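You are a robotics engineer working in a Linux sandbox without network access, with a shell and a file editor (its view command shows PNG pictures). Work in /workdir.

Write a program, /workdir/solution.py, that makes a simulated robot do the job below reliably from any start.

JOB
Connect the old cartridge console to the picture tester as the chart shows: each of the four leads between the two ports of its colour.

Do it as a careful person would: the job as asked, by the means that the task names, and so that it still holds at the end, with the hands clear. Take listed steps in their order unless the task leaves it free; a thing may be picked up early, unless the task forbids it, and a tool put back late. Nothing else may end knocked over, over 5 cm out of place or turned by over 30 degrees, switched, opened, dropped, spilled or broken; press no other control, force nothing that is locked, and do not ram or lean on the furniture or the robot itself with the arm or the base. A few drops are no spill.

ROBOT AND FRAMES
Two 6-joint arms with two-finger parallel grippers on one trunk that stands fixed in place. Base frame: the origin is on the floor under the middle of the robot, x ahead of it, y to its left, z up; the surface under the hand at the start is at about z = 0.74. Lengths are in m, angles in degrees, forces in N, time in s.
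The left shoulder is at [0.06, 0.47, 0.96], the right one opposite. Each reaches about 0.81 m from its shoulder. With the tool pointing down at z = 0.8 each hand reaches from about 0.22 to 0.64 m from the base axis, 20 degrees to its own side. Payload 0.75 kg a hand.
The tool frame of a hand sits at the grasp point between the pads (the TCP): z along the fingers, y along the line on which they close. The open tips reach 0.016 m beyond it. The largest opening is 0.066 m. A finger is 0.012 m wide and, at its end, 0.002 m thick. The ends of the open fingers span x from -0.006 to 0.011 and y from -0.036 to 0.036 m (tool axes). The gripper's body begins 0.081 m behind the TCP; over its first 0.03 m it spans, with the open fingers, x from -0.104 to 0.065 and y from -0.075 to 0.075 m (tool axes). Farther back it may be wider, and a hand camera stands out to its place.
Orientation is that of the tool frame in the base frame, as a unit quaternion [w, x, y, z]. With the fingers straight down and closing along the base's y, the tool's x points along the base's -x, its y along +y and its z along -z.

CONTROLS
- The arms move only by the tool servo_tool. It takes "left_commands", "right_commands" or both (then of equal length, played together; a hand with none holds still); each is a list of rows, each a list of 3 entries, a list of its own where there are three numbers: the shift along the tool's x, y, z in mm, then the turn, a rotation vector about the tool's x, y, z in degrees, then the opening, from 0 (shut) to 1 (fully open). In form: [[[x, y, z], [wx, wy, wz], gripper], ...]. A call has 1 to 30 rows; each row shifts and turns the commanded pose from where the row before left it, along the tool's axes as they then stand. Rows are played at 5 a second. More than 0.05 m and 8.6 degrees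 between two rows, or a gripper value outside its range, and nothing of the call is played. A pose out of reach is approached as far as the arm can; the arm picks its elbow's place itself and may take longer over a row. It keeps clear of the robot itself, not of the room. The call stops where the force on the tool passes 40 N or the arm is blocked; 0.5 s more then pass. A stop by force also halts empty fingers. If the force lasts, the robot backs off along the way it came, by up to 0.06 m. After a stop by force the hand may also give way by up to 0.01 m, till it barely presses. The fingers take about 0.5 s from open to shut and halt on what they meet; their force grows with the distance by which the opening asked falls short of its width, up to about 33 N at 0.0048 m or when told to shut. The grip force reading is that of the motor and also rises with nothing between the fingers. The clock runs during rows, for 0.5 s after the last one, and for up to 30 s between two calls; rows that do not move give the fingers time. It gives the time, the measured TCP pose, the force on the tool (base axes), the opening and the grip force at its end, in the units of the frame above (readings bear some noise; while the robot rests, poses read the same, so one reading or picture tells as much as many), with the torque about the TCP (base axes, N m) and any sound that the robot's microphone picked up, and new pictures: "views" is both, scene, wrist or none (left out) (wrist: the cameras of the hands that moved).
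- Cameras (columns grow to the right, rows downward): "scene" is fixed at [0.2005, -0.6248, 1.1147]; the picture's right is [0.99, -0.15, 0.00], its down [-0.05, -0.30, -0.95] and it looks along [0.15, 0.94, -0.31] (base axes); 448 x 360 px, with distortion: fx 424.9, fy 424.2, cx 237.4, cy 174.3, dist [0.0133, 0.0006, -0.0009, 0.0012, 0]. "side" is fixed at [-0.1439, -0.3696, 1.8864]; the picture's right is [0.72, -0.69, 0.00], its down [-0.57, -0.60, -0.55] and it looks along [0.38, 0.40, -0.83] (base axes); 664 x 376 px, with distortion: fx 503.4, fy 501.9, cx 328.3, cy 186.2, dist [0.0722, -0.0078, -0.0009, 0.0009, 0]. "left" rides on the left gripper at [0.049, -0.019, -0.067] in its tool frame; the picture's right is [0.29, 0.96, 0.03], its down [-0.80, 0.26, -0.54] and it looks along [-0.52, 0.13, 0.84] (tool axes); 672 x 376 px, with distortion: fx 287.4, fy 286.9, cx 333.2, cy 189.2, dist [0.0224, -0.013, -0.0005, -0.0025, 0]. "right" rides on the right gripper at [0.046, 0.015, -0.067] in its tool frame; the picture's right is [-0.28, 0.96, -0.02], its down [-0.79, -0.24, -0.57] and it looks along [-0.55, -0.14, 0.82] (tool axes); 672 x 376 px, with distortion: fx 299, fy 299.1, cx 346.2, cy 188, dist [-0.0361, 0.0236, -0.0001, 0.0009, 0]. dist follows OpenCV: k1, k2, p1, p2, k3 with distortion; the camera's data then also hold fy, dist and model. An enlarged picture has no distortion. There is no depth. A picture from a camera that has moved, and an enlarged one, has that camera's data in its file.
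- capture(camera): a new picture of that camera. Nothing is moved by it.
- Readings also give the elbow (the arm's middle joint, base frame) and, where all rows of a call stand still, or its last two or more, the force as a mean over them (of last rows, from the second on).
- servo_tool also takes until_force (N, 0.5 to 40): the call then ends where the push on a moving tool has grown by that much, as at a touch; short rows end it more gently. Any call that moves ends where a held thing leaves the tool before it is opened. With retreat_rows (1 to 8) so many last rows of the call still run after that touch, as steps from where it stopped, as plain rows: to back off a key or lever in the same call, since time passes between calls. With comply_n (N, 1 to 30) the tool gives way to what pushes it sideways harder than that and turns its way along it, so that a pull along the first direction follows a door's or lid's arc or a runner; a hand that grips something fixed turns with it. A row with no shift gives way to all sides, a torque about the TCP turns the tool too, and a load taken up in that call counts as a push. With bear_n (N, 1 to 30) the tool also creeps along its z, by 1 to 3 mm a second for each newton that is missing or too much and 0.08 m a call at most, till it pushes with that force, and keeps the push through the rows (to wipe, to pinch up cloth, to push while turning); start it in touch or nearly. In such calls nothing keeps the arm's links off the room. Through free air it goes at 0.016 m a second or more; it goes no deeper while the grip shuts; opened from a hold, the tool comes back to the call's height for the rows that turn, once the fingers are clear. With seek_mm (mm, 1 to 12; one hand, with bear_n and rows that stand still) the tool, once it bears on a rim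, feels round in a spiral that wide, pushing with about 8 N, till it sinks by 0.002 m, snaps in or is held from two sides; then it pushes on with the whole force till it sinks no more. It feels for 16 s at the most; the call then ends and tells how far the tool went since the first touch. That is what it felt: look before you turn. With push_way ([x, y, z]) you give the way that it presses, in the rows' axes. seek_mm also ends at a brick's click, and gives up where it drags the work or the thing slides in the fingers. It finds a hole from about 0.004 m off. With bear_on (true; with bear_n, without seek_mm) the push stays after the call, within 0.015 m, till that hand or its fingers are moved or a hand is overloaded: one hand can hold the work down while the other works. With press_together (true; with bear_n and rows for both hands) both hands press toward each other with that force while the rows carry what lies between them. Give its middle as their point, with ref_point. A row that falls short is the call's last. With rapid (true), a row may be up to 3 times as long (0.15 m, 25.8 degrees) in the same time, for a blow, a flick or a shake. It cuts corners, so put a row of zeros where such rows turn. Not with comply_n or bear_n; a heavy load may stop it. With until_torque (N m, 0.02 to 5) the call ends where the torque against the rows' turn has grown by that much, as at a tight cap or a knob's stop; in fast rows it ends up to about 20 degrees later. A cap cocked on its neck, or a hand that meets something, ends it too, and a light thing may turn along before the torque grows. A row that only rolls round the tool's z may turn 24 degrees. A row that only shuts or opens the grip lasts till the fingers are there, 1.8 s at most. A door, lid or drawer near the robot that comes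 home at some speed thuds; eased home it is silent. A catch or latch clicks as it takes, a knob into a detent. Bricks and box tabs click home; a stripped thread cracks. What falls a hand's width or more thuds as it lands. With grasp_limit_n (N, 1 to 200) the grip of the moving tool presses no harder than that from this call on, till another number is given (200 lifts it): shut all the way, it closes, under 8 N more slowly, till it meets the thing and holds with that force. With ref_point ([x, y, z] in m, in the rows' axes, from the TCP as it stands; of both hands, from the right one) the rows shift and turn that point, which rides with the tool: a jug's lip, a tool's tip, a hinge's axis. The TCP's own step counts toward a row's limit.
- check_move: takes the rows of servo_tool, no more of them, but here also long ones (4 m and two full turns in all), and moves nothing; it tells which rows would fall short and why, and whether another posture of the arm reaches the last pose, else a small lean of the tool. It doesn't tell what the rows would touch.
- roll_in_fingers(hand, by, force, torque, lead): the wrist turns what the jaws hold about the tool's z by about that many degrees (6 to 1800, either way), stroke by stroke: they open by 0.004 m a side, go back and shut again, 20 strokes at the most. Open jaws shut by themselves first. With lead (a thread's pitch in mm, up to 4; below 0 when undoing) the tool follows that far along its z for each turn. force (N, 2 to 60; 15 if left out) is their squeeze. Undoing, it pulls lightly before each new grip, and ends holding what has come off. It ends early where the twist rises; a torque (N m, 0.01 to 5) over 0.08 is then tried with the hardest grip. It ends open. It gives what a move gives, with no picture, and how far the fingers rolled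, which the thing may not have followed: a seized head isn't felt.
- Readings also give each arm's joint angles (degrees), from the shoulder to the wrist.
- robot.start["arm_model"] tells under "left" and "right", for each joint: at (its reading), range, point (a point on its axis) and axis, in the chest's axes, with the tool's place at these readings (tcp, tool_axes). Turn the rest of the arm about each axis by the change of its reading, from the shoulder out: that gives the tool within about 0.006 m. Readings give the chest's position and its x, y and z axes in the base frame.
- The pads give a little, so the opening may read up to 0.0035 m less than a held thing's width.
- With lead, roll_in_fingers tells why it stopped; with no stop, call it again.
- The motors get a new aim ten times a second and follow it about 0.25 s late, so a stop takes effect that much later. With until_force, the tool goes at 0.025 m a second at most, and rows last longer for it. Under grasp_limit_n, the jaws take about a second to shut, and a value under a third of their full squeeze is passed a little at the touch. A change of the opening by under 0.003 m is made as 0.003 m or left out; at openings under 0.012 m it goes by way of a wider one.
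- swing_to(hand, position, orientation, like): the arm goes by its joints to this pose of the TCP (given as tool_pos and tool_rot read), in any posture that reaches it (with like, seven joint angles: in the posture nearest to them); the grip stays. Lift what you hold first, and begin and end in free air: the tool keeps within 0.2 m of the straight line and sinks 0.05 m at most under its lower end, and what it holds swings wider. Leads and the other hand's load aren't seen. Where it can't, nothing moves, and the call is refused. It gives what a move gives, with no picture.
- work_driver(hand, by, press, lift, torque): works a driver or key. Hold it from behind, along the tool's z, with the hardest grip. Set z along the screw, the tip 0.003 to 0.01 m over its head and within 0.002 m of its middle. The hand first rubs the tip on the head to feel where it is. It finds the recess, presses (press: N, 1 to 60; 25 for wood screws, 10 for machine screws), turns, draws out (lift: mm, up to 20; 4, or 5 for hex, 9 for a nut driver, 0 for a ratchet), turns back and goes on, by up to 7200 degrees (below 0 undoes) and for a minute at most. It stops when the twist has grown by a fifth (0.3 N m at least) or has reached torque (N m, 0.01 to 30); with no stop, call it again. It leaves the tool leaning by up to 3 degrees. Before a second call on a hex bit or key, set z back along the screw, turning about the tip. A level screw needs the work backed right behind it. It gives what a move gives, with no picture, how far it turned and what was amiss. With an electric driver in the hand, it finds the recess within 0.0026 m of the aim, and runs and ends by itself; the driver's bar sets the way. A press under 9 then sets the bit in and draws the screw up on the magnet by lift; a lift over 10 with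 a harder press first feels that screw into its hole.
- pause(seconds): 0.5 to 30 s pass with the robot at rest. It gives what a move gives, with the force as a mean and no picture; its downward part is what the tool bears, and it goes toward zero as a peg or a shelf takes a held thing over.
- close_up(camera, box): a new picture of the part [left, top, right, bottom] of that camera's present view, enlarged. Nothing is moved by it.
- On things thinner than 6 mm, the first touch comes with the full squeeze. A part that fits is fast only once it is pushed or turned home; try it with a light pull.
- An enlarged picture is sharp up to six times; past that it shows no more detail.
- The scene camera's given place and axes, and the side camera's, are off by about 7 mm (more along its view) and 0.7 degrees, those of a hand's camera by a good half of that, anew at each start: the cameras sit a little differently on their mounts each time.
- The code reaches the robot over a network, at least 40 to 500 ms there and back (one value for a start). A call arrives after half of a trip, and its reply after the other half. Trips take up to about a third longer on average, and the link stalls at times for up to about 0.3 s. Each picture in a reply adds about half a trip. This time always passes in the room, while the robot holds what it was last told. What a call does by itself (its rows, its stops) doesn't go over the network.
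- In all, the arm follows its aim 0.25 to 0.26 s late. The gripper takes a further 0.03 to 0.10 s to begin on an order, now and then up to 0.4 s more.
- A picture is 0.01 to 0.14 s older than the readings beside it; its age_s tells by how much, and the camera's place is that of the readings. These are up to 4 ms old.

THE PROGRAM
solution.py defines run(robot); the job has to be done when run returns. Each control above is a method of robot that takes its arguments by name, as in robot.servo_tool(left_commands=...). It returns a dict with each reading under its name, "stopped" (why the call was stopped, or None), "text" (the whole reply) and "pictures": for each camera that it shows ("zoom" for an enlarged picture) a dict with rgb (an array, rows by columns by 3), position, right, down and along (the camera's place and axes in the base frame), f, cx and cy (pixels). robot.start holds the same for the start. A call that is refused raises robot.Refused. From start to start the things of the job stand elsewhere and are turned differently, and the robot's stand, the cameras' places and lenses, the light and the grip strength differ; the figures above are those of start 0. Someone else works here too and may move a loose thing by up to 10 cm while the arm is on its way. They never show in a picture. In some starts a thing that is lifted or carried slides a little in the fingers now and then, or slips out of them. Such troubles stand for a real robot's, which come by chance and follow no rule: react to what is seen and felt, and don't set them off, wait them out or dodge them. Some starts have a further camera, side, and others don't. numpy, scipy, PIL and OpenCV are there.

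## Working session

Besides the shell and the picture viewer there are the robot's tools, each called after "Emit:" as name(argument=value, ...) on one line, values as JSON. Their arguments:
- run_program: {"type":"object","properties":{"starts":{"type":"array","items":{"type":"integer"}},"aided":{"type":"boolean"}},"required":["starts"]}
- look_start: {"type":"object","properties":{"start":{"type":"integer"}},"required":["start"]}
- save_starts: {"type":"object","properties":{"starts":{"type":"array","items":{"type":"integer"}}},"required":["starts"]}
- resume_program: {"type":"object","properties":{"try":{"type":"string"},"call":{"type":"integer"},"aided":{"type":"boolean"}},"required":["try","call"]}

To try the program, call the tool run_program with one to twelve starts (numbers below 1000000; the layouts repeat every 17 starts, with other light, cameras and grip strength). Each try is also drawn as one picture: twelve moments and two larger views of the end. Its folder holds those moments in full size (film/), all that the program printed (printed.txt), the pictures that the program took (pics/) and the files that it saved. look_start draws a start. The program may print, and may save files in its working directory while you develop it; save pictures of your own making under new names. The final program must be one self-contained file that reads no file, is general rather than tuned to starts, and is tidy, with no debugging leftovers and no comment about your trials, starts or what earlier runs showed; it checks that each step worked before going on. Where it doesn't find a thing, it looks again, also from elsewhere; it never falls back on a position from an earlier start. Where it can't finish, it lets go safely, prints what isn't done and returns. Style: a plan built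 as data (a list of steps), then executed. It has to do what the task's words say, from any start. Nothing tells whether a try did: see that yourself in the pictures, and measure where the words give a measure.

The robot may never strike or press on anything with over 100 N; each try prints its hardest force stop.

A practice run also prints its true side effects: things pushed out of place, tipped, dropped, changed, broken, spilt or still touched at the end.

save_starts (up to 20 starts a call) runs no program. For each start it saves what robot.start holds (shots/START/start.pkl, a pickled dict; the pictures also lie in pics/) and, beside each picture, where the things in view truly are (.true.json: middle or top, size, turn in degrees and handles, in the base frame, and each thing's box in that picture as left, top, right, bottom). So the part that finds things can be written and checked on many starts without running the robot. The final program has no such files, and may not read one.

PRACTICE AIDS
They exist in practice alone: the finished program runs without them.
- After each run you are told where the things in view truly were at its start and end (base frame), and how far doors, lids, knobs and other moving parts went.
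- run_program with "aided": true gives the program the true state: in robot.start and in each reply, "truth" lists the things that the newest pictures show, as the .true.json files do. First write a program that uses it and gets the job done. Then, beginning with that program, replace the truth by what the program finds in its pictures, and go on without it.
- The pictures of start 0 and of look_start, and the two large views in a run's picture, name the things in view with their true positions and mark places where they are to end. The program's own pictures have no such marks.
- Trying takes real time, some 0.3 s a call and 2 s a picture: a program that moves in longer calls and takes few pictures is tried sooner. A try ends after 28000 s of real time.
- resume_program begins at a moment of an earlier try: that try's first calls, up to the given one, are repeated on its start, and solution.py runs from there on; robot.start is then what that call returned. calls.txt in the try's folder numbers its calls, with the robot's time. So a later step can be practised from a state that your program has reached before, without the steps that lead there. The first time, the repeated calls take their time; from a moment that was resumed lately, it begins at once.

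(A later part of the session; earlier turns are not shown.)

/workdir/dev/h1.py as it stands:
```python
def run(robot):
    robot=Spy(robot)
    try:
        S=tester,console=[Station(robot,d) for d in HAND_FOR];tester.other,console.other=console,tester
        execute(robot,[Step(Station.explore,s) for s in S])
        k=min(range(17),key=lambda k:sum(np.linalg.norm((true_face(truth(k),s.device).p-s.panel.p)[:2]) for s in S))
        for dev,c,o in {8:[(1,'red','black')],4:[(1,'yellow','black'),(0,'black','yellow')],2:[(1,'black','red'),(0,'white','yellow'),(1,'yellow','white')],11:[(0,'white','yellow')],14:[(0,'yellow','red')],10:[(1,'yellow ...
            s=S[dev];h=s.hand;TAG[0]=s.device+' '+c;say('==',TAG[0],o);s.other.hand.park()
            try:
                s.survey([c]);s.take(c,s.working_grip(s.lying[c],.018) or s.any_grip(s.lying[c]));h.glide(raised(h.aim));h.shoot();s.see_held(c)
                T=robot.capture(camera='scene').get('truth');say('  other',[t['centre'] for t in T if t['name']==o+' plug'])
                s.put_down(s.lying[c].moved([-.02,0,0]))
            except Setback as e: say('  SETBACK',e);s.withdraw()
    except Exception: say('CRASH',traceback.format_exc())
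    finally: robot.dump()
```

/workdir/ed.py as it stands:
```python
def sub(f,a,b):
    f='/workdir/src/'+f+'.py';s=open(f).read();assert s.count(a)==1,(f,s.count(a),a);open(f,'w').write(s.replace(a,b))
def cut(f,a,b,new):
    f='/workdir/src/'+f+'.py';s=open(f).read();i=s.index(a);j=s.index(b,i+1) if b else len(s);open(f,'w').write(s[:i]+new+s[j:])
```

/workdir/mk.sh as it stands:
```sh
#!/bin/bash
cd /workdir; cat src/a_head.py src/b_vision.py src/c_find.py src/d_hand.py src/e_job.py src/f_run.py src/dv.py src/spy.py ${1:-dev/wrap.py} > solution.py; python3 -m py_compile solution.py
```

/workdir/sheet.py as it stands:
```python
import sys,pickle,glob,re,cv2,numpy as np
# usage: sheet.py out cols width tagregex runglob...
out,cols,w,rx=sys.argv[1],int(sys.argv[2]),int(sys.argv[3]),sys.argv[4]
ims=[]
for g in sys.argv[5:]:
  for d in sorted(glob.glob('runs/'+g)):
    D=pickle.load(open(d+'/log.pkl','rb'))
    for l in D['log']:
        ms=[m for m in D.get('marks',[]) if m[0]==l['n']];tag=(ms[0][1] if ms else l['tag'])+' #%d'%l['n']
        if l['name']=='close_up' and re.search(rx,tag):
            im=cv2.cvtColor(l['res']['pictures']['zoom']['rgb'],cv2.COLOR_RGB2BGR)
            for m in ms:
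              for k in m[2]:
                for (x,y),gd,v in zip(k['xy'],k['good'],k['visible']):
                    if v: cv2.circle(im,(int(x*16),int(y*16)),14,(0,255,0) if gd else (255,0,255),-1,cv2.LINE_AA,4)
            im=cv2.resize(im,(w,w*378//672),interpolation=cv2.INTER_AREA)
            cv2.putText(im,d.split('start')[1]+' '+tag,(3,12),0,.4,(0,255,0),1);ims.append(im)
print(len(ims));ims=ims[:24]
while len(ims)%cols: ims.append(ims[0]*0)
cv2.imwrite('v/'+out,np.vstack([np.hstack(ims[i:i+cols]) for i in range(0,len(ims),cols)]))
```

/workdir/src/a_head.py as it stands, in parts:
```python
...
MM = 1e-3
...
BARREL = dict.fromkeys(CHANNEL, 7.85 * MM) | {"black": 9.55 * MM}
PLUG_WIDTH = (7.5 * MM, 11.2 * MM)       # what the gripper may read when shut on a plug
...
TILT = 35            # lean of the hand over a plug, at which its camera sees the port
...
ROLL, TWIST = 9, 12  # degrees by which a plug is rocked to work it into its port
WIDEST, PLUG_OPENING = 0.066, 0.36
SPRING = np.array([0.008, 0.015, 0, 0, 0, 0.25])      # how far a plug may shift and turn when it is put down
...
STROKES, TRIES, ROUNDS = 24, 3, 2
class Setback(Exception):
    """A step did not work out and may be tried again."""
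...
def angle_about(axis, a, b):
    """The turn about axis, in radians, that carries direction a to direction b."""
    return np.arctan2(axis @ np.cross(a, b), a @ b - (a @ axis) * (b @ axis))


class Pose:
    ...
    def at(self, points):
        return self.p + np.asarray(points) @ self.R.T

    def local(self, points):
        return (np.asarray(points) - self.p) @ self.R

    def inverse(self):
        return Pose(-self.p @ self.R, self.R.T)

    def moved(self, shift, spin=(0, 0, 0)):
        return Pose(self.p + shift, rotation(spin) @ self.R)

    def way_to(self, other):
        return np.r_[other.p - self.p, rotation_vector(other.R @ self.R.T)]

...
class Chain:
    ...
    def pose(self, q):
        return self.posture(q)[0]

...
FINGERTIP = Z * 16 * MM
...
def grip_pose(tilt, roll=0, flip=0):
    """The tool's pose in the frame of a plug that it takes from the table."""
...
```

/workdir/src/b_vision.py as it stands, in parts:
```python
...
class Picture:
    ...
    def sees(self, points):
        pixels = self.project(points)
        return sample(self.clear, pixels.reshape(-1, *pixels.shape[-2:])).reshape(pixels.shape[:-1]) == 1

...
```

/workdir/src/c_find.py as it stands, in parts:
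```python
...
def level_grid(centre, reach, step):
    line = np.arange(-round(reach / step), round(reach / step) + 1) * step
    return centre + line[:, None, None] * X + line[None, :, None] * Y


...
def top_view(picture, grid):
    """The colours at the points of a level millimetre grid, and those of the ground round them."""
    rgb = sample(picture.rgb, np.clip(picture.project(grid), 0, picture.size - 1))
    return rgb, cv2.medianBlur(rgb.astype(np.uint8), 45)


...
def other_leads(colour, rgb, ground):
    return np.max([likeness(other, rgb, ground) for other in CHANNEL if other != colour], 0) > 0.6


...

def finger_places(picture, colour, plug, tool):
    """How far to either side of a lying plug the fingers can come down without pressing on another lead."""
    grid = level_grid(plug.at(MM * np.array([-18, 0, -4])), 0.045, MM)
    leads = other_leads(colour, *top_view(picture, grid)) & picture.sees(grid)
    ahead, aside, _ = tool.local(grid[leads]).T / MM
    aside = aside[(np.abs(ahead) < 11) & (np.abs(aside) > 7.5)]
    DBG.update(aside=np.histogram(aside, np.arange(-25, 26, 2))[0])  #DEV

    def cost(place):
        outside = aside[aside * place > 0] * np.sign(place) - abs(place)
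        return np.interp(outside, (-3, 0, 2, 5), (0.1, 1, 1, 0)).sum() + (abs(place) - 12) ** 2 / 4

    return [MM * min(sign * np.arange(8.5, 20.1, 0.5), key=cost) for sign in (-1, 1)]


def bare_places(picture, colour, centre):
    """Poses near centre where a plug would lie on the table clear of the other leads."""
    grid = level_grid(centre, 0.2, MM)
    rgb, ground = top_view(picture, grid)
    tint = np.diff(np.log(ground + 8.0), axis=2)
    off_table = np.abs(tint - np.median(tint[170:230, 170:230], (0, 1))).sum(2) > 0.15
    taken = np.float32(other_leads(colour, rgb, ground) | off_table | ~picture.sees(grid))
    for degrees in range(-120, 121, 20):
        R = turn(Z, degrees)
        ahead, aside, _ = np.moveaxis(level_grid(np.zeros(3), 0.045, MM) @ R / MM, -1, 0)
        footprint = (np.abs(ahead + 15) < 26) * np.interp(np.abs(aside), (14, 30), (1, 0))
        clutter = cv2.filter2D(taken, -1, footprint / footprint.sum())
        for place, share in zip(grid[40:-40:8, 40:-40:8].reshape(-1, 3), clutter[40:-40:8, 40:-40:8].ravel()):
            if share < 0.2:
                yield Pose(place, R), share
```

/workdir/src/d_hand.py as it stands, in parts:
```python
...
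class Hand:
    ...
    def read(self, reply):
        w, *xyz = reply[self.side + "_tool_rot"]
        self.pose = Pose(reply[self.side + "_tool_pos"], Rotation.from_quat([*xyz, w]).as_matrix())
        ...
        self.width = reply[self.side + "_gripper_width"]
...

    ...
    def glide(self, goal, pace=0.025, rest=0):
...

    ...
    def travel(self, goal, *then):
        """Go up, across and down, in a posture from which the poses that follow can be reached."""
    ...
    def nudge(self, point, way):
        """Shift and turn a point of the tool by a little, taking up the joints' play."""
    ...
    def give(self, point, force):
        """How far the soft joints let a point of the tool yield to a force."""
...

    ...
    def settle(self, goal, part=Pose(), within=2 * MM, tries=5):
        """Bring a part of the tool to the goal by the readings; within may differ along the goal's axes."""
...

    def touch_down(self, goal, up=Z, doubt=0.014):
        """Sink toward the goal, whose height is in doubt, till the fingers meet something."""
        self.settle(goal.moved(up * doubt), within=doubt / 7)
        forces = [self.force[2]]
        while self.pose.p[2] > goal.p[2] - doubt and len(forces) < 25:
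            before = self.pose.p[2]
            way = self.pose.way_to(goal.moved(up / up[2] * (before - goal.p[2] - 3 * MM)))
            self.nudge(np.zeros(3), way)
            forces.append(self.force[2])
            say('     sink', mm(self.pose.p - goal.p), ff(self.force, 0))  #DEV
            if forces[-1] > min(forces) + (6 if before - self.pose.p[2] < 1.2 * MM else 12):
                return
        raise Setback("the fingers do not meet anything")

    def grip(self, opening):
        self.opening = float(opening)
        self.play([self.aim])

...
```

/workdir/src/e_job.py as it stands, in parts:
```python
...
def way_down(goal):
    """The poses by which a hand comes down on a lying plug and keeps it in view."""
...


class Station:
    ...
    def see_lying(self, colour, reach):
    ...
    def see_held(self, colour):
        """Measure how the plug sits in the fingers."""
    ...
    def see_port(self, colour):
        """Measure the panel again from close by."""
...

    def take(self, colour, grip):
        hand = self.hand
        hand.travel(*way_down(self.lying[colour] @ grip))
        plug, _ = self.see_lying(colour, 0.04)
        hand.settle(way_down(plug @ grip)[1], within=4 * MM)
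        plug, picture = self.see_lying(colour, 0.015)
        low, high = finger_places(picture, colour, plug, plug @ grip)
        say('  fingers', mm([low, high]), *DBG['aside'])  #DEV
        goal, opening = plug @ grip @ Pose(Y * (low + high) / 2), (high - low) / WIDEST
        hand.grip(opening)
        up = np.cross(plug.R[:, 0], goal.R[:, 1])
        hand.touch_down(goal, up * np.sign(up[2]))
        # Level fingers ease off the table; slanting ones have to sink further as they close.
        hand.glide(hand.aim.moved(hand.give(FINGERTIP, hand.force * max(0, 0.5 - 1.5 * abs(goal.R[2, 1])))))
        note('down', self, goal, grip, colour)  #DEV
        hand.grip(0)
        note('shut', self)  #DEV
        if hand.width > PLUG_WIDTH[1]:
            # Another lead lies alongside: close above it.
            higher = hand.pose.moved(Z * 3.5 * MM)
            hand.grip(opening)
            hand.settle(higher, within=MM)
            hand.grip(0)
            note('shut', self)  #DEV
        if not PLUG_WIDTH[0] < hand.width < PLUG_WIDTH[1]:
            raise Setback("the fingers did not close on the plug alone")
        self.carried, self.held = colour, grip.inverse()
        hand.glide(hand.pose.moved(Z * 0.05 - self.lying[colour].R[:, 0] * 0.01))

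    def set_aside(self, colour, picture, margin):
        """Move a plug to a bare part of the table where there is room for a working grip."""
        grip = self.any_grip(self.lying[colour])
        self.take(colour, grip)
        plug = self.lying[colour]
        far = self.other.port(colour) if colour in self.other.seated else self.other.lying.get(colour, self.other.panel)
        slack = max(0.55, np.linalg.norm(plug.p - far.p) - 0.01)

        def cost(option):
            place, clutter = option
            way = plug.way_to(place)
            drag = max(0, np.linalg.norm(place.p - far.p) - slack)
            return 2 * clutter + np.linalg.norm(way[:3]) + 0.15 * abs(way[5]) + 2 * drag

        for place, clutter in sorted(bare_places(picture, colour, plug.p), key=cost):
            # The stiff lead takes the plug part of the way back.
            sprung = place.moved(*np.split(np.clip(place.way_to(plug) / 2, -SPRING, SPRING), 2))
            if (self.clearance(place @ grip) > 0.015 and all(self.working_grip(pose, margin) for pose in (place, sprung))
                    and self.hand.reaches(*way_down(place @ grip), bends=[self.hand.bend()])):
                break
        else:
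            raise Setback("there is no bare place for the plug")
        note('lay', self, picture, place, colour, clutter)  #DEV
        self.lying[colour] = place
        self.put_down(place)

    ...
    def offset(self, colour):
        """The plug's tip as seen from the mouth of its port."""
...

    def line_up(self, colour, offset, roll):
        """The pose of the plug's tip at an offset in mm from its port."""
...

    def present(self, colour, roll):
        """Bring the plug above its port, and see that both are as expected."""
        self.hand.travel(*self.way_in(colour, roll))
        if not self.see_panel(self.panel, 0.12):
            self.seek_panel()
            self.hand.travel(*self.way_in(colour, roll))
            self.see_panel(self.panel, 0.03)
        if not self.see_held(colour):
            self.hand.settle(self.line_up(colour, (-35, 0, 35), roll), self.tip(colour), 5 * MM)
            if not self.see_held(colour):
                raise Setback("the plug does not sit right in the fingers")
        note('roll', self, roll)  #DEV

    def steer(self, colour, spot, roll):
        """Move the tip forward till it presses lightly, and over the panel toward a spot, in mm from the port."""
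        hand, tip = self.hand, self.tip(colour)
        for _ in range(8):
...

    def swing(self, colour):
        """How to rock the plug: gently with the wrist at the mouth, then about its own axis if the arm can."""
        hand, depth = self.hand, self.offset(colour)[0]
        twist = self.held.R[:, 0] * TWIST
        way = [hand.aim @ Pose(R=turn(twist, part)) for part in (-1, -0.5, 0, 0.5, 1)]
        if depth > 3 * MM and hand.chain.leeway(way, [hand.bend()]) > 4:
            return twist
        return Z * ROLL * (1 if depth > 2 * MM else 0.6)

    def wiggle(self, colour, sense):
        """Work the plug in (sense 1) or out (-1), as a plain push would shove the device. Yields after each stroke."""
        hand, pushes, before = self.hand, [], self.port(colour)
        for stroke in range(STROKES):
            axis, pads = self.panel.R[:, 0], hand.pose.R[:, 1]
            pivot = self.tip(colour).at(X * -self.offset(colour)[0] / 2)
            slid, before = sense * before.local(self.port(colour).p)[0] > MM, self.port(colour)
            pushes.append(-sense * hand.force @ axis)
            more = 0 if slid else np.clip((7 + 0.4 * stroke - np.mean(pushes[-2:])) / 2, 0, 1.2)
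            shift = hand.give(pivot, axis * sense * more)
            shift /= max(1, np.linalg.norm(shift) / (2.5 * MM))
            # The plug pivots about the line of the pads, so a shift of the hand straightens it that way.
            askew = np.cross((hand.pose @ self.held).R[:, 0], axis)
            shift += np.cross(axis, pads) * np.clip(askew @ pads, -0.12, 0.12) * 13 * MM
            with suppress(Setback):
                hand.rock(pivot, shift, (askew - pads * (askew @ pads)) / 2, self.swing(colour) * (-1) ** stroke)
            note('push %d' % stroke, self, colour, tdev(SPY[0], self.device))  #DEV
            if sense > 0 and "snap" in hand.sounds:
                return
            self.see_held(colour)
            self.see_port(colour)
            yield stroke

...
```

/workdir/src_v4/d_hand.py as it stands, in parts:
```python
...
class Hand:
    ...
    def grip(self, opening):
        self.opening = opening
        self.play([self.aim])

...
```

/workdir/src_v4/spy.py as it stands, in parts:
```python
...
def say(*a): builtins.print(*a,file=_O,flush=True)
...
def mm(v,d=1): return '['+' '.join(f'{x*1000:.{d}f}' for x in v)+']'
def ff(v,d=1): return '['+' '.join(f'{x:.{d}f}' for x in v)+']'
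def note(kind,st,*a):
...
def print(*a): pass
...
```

Emit:
run_program(starts=[25,4,2,11,14], aided=true)

```text
start 25: the program ran to its end; ended at 76 s after 58 calls; force stops 0; side effects: none; picture: runs/049_start25/film.png
truly, at the start (base frame, m): red lead middle [0.294, 0.077, 0.737]; red plug middle [0.31, 0.359, 0.74], turned -3.0 degrees; red plug middle [0.277, -0.206, 0.74], turned -3.0 degrees; black lead middle [0.321, 0.141, 0.737]; black plug middle [0.321, 0.425, 0.74], turned 0.0 degrees; black plug middle [0.321, -0.142, 0.74], turned 0.0 degrees; yellow lead middle [0.396, 0.175, 0.737]; yellow plug middle [0.431, 0.456, 0.74], turned -7.0 degrees; yellow plug middle [0.36, -0.105, 0.74], turned -7.0 degrees; white lead middle [0.404, 0.079, 0.738]; white plug middle [0.398, 0.361, 0.74], turned 1.0 degrees; white plug middle [0.408, -0.204, 0.74], turned 1.0 degrees; old cartridge console middle [0.518, 0.225, 0.778], turned -101.0 degrees; picture tester middle [0.514, -0.037, 0.774], turned -99.0 degrees
truly, at the end (base frame, m): red lead middle [0.287, 0.091, 0.738]; red plug middle [0.287, 0.364, 0.74], turned 5.0 degrees; red plug middle [0.278, -0.187, 0.74], turned -3.0 degrees; black lead middle [0.314, 0.156, 0.739]; black plug middle [0.319, 0.381, 0.743], turned -150.0 degrees; black plug middle [0.317, -0.122, 0.74], turned -2.0 degrees; yellow lead middle [0.396, 0.175, 0.737]; yellow plug middle [0.431, 0.456, 0.74], turned -7.0 degrees; yellow plug middle [0.36, -0.105, 0.74], turned -7.0 degrees; white lead middle [0.404, 0.079, 0.738]; white plug middle [0.398, 0.361, 0.74], turned 1.0 degrees; white plug middle [0.408, -0.204, 0.74], turned 1.0 degrees; old cartridge console middle [0.518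, 0.225, 0.778], turned -101.0 degrees

start 4: the program ran to its end; ended at 118 s after 107 calls; force stops 0; side effects: none; picture: runs/049_start4/film.png
truly, at the start (base frame, m): red lead middle [0.297, 0.018, 0.739]; red plug middle [0.279, 0.301, 0.743], turned 3.0 degrees; red plug middle [0.313, -0.266, 0.743], turned 3.0 degrees; black lead middle [0.357, 0.082, 0.741]; black plug middle [0.349, 0.361, 0.743], turned 1.0 degrees; black plug middle [0.351, -0.195, 0.743], turned -1.0 degrees; yellow lead middle [0.352, -0.044, 0.74]; yellow plug middle [0.358, 0.237, 0.743], turned 2.0 degrees; yellow plug middle [0.339, -0.325, 0.743], turned 0.0 degrees; white lead middle [0.444, -0.012, 0.739]; white plug middle [0.411, 0.27, 0.743], turned 7.0 degrees; white plug middle [0.476, -0.294, 0.743], turned 7.0 degrees; picture tester middle [0.523, -0.087, 0.779], turned -77.0 degrees; old cartridge console middle [0.523, 0.175, 0.784], turned -89.0 degrees; wiring chart middle [0.711, 0.049, 0.88], turned -86.0 degrees
truly, at the end (base frame, m): red lead middle [0.296, 0.018, 0.739]; red plug middle [0.279, 0.301, 0.743], turned 2.0 degrees; red plug middle [0.313, -0.266, 0.743], turned 4.0 degrees; black lead middle [0.319, 0.073, 0.741]; black plug middle [0.327, 0.314, 0.743], turned -62.0 degrees; black plug middle [0.342, -0.19, 0.743], turned 1.0 degrees; yellow lead middle [0.332, -0.038, 0.741]; yellow plug middle [0.341, 0.237, 0.743], turned -5.0 degrees; yellow plug middle [0.348, -0.308, 0.743], turned -152.0 degrees; white lead middle [0.444, -0.012, 0.739]; white plug middle [0.411, 0.27, 0.743], turned 7.0 degrees; white plug middle [0.476, -0.294, 0.743], turned 7.0 degrees; picture tester middle [0.523, -0.087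, 0.779], turned -77.0 degrees; old cartridge console middle [0.523, 0.175, 0.784], turned -89.0 degrees; wiring chart middle [0.711, 0.049, 0.88], turned -86.0 degrees

start 2: the program ran to its end; ended at 137 s after 133 calls; force stops 0; side effects: none; picture: runs/049_start2/film.png
truly, at the start (base frame, m): red lead middle [0.332, -0.021, 0.741]; red plug middle [0.387, 0.256, 0.744], turned -11.0 degrees; red plug middle [0.277, -0.299, 0.744], turned -11.0 degrees; black lead middle [0.357, -0.147, 0.742]; black plug middle [0.358, 0.135, 0.745], turned -7.0 degrees; black plug middle [0.352, -0.428, 0.744], turned -1.0 degrees; yellow lead middle [0.354, -0.148, 0.741]; yellow plug middle [0.41, 0.13, 0.744], turned -11.0 degrees; yellow plug middle [0.3, -0.425, 0.744], turned -11.0 degrees; white lead middle [0.388, -0.083, 0.743]; white plug middle [0.438, 0.196, 0.744], turned -12.0 degrees; white plug middle [0.324, -0.357, 0.744], turned 170.0 degrees; old cartridge console middle [0.523, 0.002, 0.784], turned -108.0 degrees; picture tester middle [0.498, -0.245, 0.78], turned -111.0 degrees; wiring chart middle [0.713, -0.116, 0.868], turned -95.0 degrees
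truly, at the end (base frame, m): red lead middle [0.332, -0.021, 0.741]; red plug middle [0.387, 0.256, 0.744], turned -11.0 degrees; red plug middle [0.277, -0.299, 0.744], turned -11.0 degrees; black lead middle [0.354, -0.147, 0.742]; black plug middle [0.358, 0.135, 0.745], turned -6.0 degrees; black plug middle [0.352, -0.428, 0.744], turned 0.0 degrees; yellow lead middle [0.329, -0.145, 0.744]; yellow plug middle [0.39, 0.112, 0.745], turned -34.0 degrees; yellow plug middle [0.259, -0.374, 0.755], turned -174.0 degrees; white lead middle [0.367, -0.091, 0.744]; white plug middle [0.436, 0.18, 0.744], turned -14.0 degrees; white plug middle [0.308, -0.362, 0.744], turned 162.0 degrees; old cartridge console middle [0.523, 0.002, 0.784], turned -108.0 degrees; picture tester middle [0.498, -0.245, 0.78], turned -111.0 degrees; wiring chart middle [0.713, -0.116, 0.868], turned -95.0 degrees

start 11: the program ran to its end; ended at 76 s after 61 calls; force stops 0; side effects: none; picture: runs/049_start11/film.png
truly, at the start (base frame, m): red lead middle [0.311, 0.029, 0.742]; red plug middle [0.307, 0.312, 0.745], turned 1.0 degrees; red plug middle [0.316, -0.255, 0.745], turned 0.0 degrees; black lead middle [0.339, 0.117, 0.743]; black plug middle [0.367, 0.4, 0.745], turned -5.0 degrees; black plug middle [0.278, -0.155, 0.746], turned -38.0 degrees; yellow lead middle [0.396, 0.025, 0.745]; yellow plug middle [0.39, 0.299, 0.745], turned 21.0 degrees; yellow plug middle [0.368, -0.254, 0.745], turned 176.0 degrees; white lead middle [0.426, 0.146, 0.742]; white plug middle [0.466, 0.426, 0.745], turned -8.0 degrees; white plug middle [0.369, -0.131, 0.745], turned -17.0 degrees; picture tester middle [0.507, -0.096, 0.781], turned -67.0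 degrees; old cartridge console middle [0.518, 0.175, 0.786], turned -95.0 degrees; wiring chart middle [0.713, 0.091, 0.881], turned -96.0 degrees
truly, at the end (base frame, m): red lead middle [0.311, 0.029, 0.742]; red plug middle [0.307, 0.312, 0.745], turned 1.0 degrees; red plug middle [0.316, -0.255, 0.745], turned 0.0 degrees; black lead middle [0.339, 0.117, 0.743]; black plug middle [0.367, 0.4, 0.745], turned -5.0 degrees; black plug middle [0.278, -0.155, 0.746], turned -38.0 degrees; yellow lead middle [0.406, 0.024, 0.745]; yellow plug middle [0.39, 0.299, 0.745], turned 21.0 degrees; yellow plug middle [0.369, -0.255, 0.745], turned -179.0 degrees; white lead middle [0.407, 0.119, 0.744]; white plug middle [0.457, 0.393, 0.745], turned -10.0 degrees; white plug middle [0.346, -0.135, 0.745], turned 161.0 degrees; picture tester middle [0.507, -0.096, 0.781], turned -67.0 degrees; old cartridge console middle [0.518, 0.175, 0.786], turned -95.0 degrees; wiring chart middle [0.713, 0.091, 0.881], turned -96.0 degrees; video board leaflet middle [0.561, -0.155, 0.518], turned -5.0 degrees

start 14: the program ran to its end; ended at 76 s after 58 calls; force stops 0; side effects: none; picture: runs/049_start14/film.png
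truly, at the start (base frame, m): red lead middle [0.325, 0.001, 0.736]; red plug middle [0.293, 0.279, 0.739], turned 6.0 degrees; red plug middle [0.354, -0.277, 0.739], turned 4.0 degrees; black lead middle [0.32, 0.071, 0.737]; black plug middle [0.347, 0.353, 0.739], turned -4.0 degrees; black plug middle [0.312, -0.212, 0.739], turned -2.0 degrees; yellow lead middle [0.367, 0.068, 0.736]; yellow plug middle [0.383, 0.351, 0.739], turned -4.0 degrees; yellow plug middle [0.36, -0.215, 0.739], turned 0.0 degrees; white lead middle [0.401, 0.067, 0.736]; white plug middle [0.419, 0.349, 0.739], turned -4.0 degrees; white plug middle [0.384, -0.216, 0.739], turned -4.0 degrees; picture tester middle [0.484, -0.06, 0.774], turned -90.0 degrees; old cartridge console middle [0.513, 0.213, 0.779], turned -81.0 degrees; wiring chart middle [0.691, -0.019, 0.864], turned -96.0 degrees
truly, at the end (base frame, m): red lead middle [0.326, 0.001, 0.737]; red plug middle [0.293, 0.279, 0.739], turned 6.0 degrees; red plug middle [0.353, -0.277, 0.739], turned 2.0 degrees; black lead middle [0.32, 0.071, 0.737]; black plug middle [0.347, 0.353, 0.739], turned -4.0 degrees; black plug middle [0.312, -0.212, 0.739], turned -2.0 degrees; yellow lead middle [0.352, 0.048, 0.737]; yellow plug middle [0.379, 0.321, 0.739], turned -4.0 degrees; yellow plug middle [0.338, -0.218, 0.739], turned 8.0 degrees; white lead middle [0.401, 0.067, 0.736]; white plug middle [0.419, 0.349, 0.739], turned -4.0 degrees; white plug middle [0.384, -0.216, 0.739], turned -4.0 degrees; picture tester middle [0.484, -0.06, 0.774], turned -90.0 degrees; wiring chart middle [0.691, -0.019, 0.864], turned -96.0 degrees; old cartridge console middle [0.513, 0.213, 0.779], turned -81.0 degrees
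truly, parts that move: light switch rocker turns from -7 (shut) to 7 (open) degrees: 7 at the start, 7 to 7 on the way, 7 at the end
```

```bash
cd /workdir; for d in runs/049*; do echo $d; grep -E "== .* (red|white|black|yellow)|fingers|down|shut|held|other|SETB|CRASH|Error" $d/out.txt | sed -E 's/ tip.*//' | cut -c1-120; done
```

```text
runs/049_start11
== tester white yellow
  fingers [-20.0 12.0] 0 0 11 37 45 46 39 27 24 0 0 0 0 0 0 0 0 0 0 0 0 0 0 0 0
  #41 down err[-0.4 1.1 -0.2] F[-4 -3 7] toolz[-15 -0]  room27
  #42 shut 0.0094
  #46 held [19.2 -0.6 11.8] tilt -12.8 yaw 0.6 26 0.4
  other [[0.39, 0.299, 0.745], [0.369, -0.255, 0.745]]
runs/049_start14
== tester yellow red
  fingers [-8.5 8.5] 46 38 39 46 46 46 42 41 26 0 0 0 0 0 0 0 27 19 37 38 15 18 36 46 46
  #40 down err[-1.3 0.9 6.3] F[-2 -0 2] toolz[-15 -0]  room48
  #41 shut 0.0095
  #45 held [18.2 -0.6 10.6] tilt -15.7 yaw 1.1 60 1.0
  other [[0.293, 0.279, 0.739], [0.354, -0.277, 0.739]]
runs/049_start2
== console black red
  fingers [-12.0 12.0] 0 0 0 0 0 0 0 0 0 0 0 0 0 0 0 0 23 0 0 0 0 0 0 0 0
  SETBACK the fingers do not meet anything
== tester white yellow
  fingers [-12.0 17.5] 11 0 0 0 0 0 0 0 0 0 0 0 0 0 0 0 3 26 55 45 0 0 0 0 0
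  #69 down err[0.1 -0.5 5.4] F[-1 0 14] toolz[35 7]  room17
  #70 shut 0.0096
  #74 held [15.2 0.2 24.8] tilt 36.4 yaw 0.1 49 0.75
  other [[0.403, 0.113, 0.744], [0.307, -0.373, 0.794]]
== console yellow white
  fingers [-12.0 17.0] 0 0 0 0 0 0 0 0 5 0 0 0 0 0 0 0 37 45 55 39 0 0 0 0 0
  #109 down err[-0.3 0.4 9.0] F[-2 2 2] toolz[35 -11]  room22
  #110 shut 0.0096
  #114 held [10.0 1.3 31.0] tilt 36.9 yaw 1.6 57 1.0
  other [[0.436, 0.18, 0.744], [0.308, -0.362, 0.744]]
runs/049_start25
== console red black
  fingers [-12.0 15.5] 0 0 0 0 0 0 0 0 0 0 0 0 0 0 0 0 39 53 47 1 0 0 0 0 0
  #37 down err[-1.4 -0.9 8.0] F[-0 0 6] toolz[35 -0]  room69
  #38 shut 0.0096
  #42 held [12.7 0.5 28.3] tilt 32.7 yaw 0.2 63 1.0
  other [[0.317, 0.383, 0.791], [0.322, -0.122, 0.74]]
runs/049_start4
== console yellow black
  fingers [-15.0 12.0] 0 0 0 0 0 1 27 54 42 0 0 0 0 0 0 0 0 0 0 0 0 0 0 0 0
  #39 down err[0.0 0.5 1.1] F[-4 3 7] toolz[35 -0]  room37
  #40 shut 0.0103
  #44 held [16.4 0.2 24.0] tilt 37.2 yaw 0.4 65 1.0
  other [[0.343, 0.309, 0.759], [0.35, -0.191, 0.743]]
== tester black yellow
  fingers [-12.0 17.0] 0 0 0 0 0 0 0 0 0 0 0 0 0 0 0 0 9 35 48 21 1 0 0 0 1
  #83 down err[-1.3 -0.4 -2.2] F[-2 -3 2] toolz[35 -0]  room38
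  #84 shut 0.0103
  #88 held [18.0 0.4 25.9] tilt 37.9 yaw 0.1 65 1.0
  other [[0.341, 0.237, 0.743], [0.336, -0.27, 0.758]]
```

```bash
cd /workdir && grep -A22 -E "== console (black|yellow)" runs/049_start2/out.txt | grep -vE "fingers|other|held" | cut -c1-80 | sed 's/     sink//' | tr '\n' ';' ; python3 sheet.py a.png 4 450 'console (black|yellow)' '049_start2'
```

```text
== console black red;  #24 survey black [346 138 745] 87 [(45, 0.82), (38, 0.64)];  #27 lying black [350 137 756] 88 [(40, 0.82), (33, 0.63)];  #29 lying black [350 135 765] 88 [(39, 0.83), (27, 0.62)]; [1.4 -1.0 16.3] [-1 3 2]; [-0.4 2.0 11.1] [1 -2 0]; [1.6 -3.0 10.8] [-3 5 0]; [-0.2 -1.1 7.7] [-1 0 1]; [-1.2 1.0 6.4] [1 -1 1]; [-0.1 0.3 2.7] [-2 3 1]; [0.3 -0.8 -1.0] [-2 6 1]; [-0.3 -0.5 -3.2] [-0 0 2]; [-0.5 1.9 -7.5] [-2 1 1]; [1.1 0.3 -10.2] [-2 4 2]; [1.0 0.2 -13.1] [-2 4 2]; [0.7 -2.2 -15.0] [0 1 1];== tester white yellow;  #55 survey white [308 -353 733] -103 [(59, 0.96), (33, 0.81)];  #58 lying white [307 -367 732] -104 [(61, 0.94), (48, 0.78)];  #61 lying white [309 -368 736] -105 [(62, 0.94), (46, 0.78)];--;== console yellow white;  #94 survey yellow [401 114 740] 77 [(62, 0.97), (36, 0.72)];  #97 lying yellow [407 122 734] 78 [(65, 0.99), (39, 0.74)];  #101 lying yellow [408 123 737] 78 [(63, 0.99), (28, 0.73)]; [-2.2 -0.1 13.0] [-1 2 1]; [-1.7 -0.5 12.7] [-1 2 2]; [-1.9 0.7 8.9] [-3 4 2]; [-0.6 -0.2 9.0] [-4 7 5];  #109 down err[-0.3 0.4 9.0] F[-2 2 2] toolz[35 -11]  room22;  #110 shut 0.0096; [-0.3 -0.1 12.8] [-1 2 0]; [1.8 -2.4 12.7] [-1 0 0]; [-0.8 1.5 9.9] [-1 -1 1]; [0.5 -2.6 7.6] [-2 4 1]; [-1.2 2.8 1.6] [1 -2 3]; [2.1 -0.7 2.0] [-1 3 0]; [1.2 -1.3 1.6] [-1 4 2]; [1.0 -1.3 1.4] [2 -4 9];8
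```

View /workdir/v/a.png

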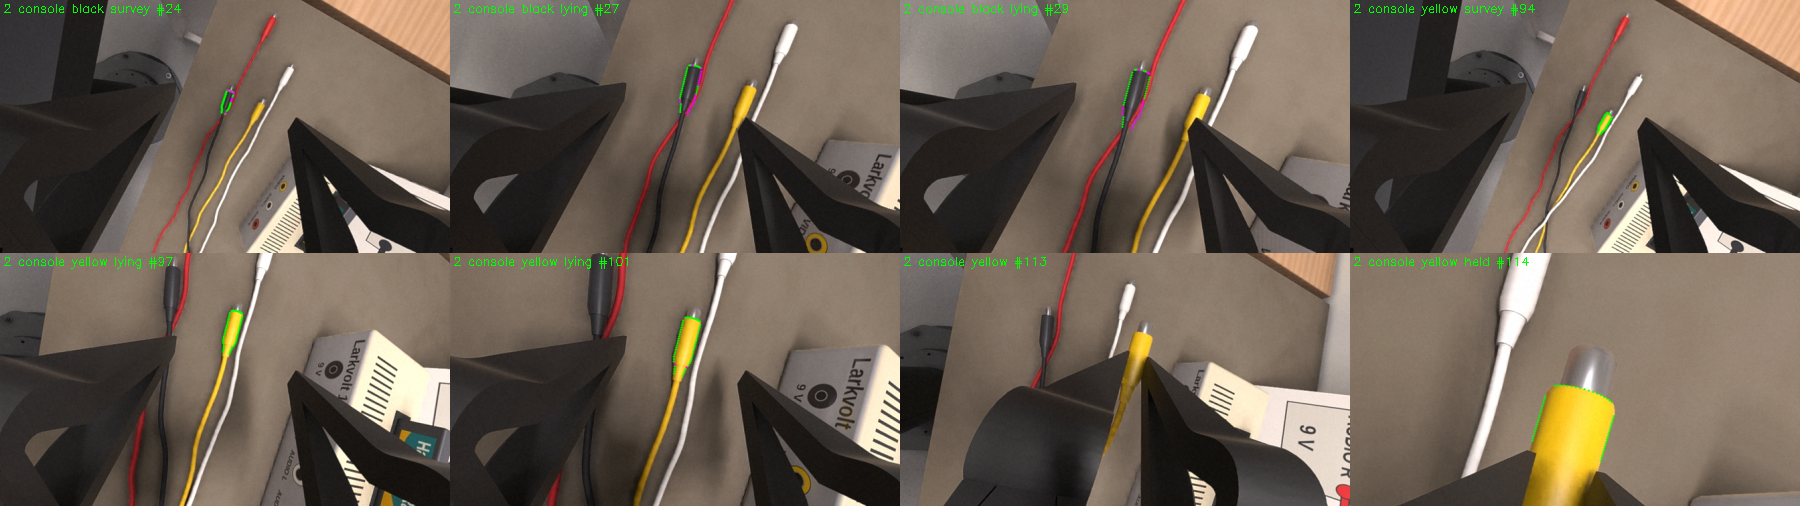

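```bash
cd /workdir && python3 - <<'E'
from ed import *
cut('c_find',"def finger_places","def bare_places",'''def leads_beside(picture, colour, plug):
    """Tells for the right and the left side of a lying plug whether another lead lies close by."""
    grid = level_grid(plug.at(MM * np.array([-18, 0, -4])), 0.045, MM)
    leads = other_leads(colour, *top_view(picture, grid)) & picture.sees(grid)
    ahead, aside, _ = plug.local(grid[leads]).T / MM
    return [int(np.sum((np.abs(ahead + 18) < 11) & (np.abs(aside - middle) < 5)) > 15) for middle in (-11.5, 11.5)]


''')
cut('e_job',"    def take(","    def set_aside",'''    def take(self, colour, grip):
        hand = self.hand
        hand.travel(*way_down(self.lying[colour] @ grip))
        plug, _ = self.see_lying(colour, 0.04)
        hand.settle(way_down(plug @ grip)[1], within=4 * MM)
        plug, picture = self.see_lying(colour, 0.015)
        goal = plug @ grip
        up = np.cross(plug.R[:, 0], goal.R[:, 1])
        up, slant = up * np.sign(up[2]), abs(goal.R[2, 1])
        hand.grip(PLUG_OPENING)
        goal = hand.touch_down(goal, up)
        right, left = leads_beside(picture, colour, plug)
        say('  fingers', right, left)  #DEV
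        if right or left or slant > 0.16:
            # Close in above any lead alongside, push the plug away from it, and sink again along the plug's sides.
            rise = (7.5 - 12 * slant) * MM
            hand.settle(goal.moved(up * rise), within=1.2 * MM)
            hand.grip(SNUG_OPENING)
            hand.touch_down(goal.moved(plug.R[:, 1] * (right - left) * 4 * MM), up, rise)
        hand.glide(hand.aim.moved(hand.give(FINGERTIP, hand.force * max(0, 0.4 - 1.2 * slant))))
        note('down', self, plug @ grip, grip, colour)  #DEV
        hand.grip(0)
        note('shut', self)  #DEV
        if not hand.holds_plug():
            raise Setback("the fingers did not close on the plug alone")
        self.carried, self.held = colour, grip.inverse()
        hand.glide(hand.pose.moved(Z * 0.05 - plug.R[:, 0] * 0.01))

''')
cut('d_hand',"    def touch_down","    def grip(",'''    def touch_down(self, goal, up=Z, above=0.014):
        """Sink toward the goal, whose height is in doubt, till the fingers meet something. Gives the goal as felt."""
        def at_height(height):
            return goal.moved(up / up[2] * (height - goal.p[2]))

        self.settle(goal.moved(up * above))
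        forces = [self.force[2]]
        while self.pose.p[2] > goal.p[2] - 0.028 and len(forces) < 25:
            before = self.pose.p[2]
            self.nudge(np.zeros(3), self.pose.way_to(at_height(before - 3 * MM)))
            forces.append(self.force[2])
            say('     sink', mm(self.pose.p - goal.p), ff(self.force, 0))  #DEV
            if forces[-1] > min(forces) + (7 if before - self.pose.p[2] < 1.2 * MM else 12):
                return at_height(self.pose.p[2])
        raise Setback("the fingers do not meet anything")

    def holds_plug(self):
        return PLUG_WIDTH[0] < self.width < PLUG_WIDTH[1]

''')
sub('a_head',"WIDEST, PLUG_OPENING = 0.066, 0.36","PLUG_OPENING, SNUG_OPENING = 0.36, 0.21")
sub('d_hand',"self.opening = float(opening)\n","self.opening = opening\n")
# regrip
sub('e_job','''    def swing(self, colour):''','''    def regrip(self, colour):
        """Take a fresh hold of a plug that sticks in its port."""
        hand, port = self.hand, self.port(colour)
        roll = np.degrees(angle_about(port.R[:, 0], port.R[:, 1], hand.pose.R[:, 1]))
        plug = self.line_up(colour, ((self.depth - BARREL[colour]) / MM, 0, 0), roll)
        grip = grip_pose(TILT).moved(Z * -2 * MM)
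        hand.glide(hand.pose)
        hand.grip(PLUG_OPENING)
        hand.settle(plug @ grip, within=1.2 * MM)
        hand.grip(0)
        note('regrip', self, hand.width)  #DEV
        self.held = grip.inverse()
        if not (hand.holds_plug() and self.see_held(colour)):
            raise Setback("the plug has slipped out of the fingers")

    def swing(self, colour):''')
sub('e_job','''            self.see_held(colour)
            self.see_port(colour)
            yield stroke
''','''            self.see_held(colour)
            self.see_port(colour)
            if hand.holds_plug():
                self.depth = self.offset(colour)[0]
            ahead, _, above = self.held.local(FINGERTIP) / MM
            if not hand.holds_plug() or self.depth > 4.5 * MM and (ahead > -8 or above > max(first, 0) + 3):
                self.regrip(colour)
            yield stroke
''')
sub('e_job','''        for stroke in range(STROKES):
''','''        first, self.depth = self.held.local(FINGERTIP)[2] / MM, self.offset(colour)[0]
        for stroke in range(STROKES):
''')
E
cat > t26.py <<'E'
import glob,re,sys,numpy as np
V=lambda s:np.array(s.split(),float)
for g in sys.argv[1:]:
  for d in sorted(glob.glob(f'runs/{g}*')):
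    print('\n'+d[5:],end=' ')
    for b in open(d+'/out.txt').read().split('== ')[1:]:
        if ' push ' not in b: continue
        o=[]
        for m in re.finditer(r' held \[(.*?)\] tilt (\S+) yaw \S+ \d+ (\S+)',b):
            p=np.array([0,0,16])-V(m.group(1));t=np.radians(float(m.group(2)))
            if float(m.group(3))>.65: o.append((p[0]*np.cos(t)+p[2]*np.sin(t),p[0]*np.sin(t)-p[2]*np.cos(t)))
        print(b[0]+b.split()[1][:3],'%.0f,%.1f>%.0f,%.1f'%(*o[1],*o[-1]),end=' | ')
E
python3 t26.py 040_start4 043 044 045 046 048; ./mk.sh dev/h1.py
```

```text
040_start4 cwhi -13,-3.7>-13,-3.4 | cyel -13,-1.3>-13,-0.8 | cbla -12,-0.2>-8,0.3 | cred -14,-2.0>-12,-2.1 | tbla -15,-1.4>-13,-3.2 | twhi -15,-4.1>-16,-5.3 | tred -13,-2.6>-12,-1.5 | tyel -13,-3.8>-13,-3.2 | 
043_start0 cyel -15,0.5>-15,0.7 | cwhi -16,-1.7>-16,-2.1 | cbla -15,-0.5>-14,-0.2 | cred -15,-0.8>-15,-0.7 | 
043_start10 cwhi -17,5.2>-16,-1.4 | cyel -16,0.4>-16,2.4 | cbla -15,-1.1>-15,-0.7 | cred -16,0.6>-15,1.4 | 
043_start3 cyel -14,2.7>-14,2.2 | cbla -16,1.7>-16,2.2 | cwhi -17,4.3>-17,6.0 | cred -14,3.0>-13,3.1 | 
044_start0 twhi -19,3.1>-19,3.2 | twhi -19,5.8>-18,1.9 | tbla -17,0.2>-17,0.2 | tyel -15,-0.9>-15,-0.9 | tred -16,-0.5>-16,-0.4 | 
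045_start3 twhi -15,2.9>-15,1.8 | tbla -16,2.5>-16,2.3 | tyel -17,2.4>-17,1.5 | tred -16,2.0>-15,2.5 | 
046_start10 tred -17,3.0>-15,2.0 | tyel -18,-3.8>-17,-3.7 | twhi -19,1.2>-19,0.2 | tbla -18,-0.7>-18,0.5 | 
048_start23 cbla -16,1.0>-16,1.8 | cwhi -15,-1.5>-15,-1.9 | cyel -16,1.0>-16,0.8 | cred -16,1.1>-15,1.6 | 
048_start25 cwhi -16,3.3>-15,3.0 | cred -15,3.1>-15,3.1 | cyel -15,5.1>-15,6.2 | 
048_start26 cwhi -18,-3.8>-18,-4.0 | cyel -18,-3.1>-17,-2.5 | cbla -19,-1.3>-9,9.5 | 
048_start34 cyel -17,0.4>-17,0.5 | cwhi -16,-3.6>-16,-3.6 | cbla -16,-2.0>-16,-1.8 | cred -17,-0.6>-17,-1.0 | twhi -15,-1.7>-15,0.8 | twhi -16,-1.4>-16,-0.9 | twhi -15,-2.1>-14,-1.6 | tbla -19,0.1>-19,1.3 | tyel -17,-1.2>-16,-1.0 | tred -16,-0.7>-15,-0.1 | 
```

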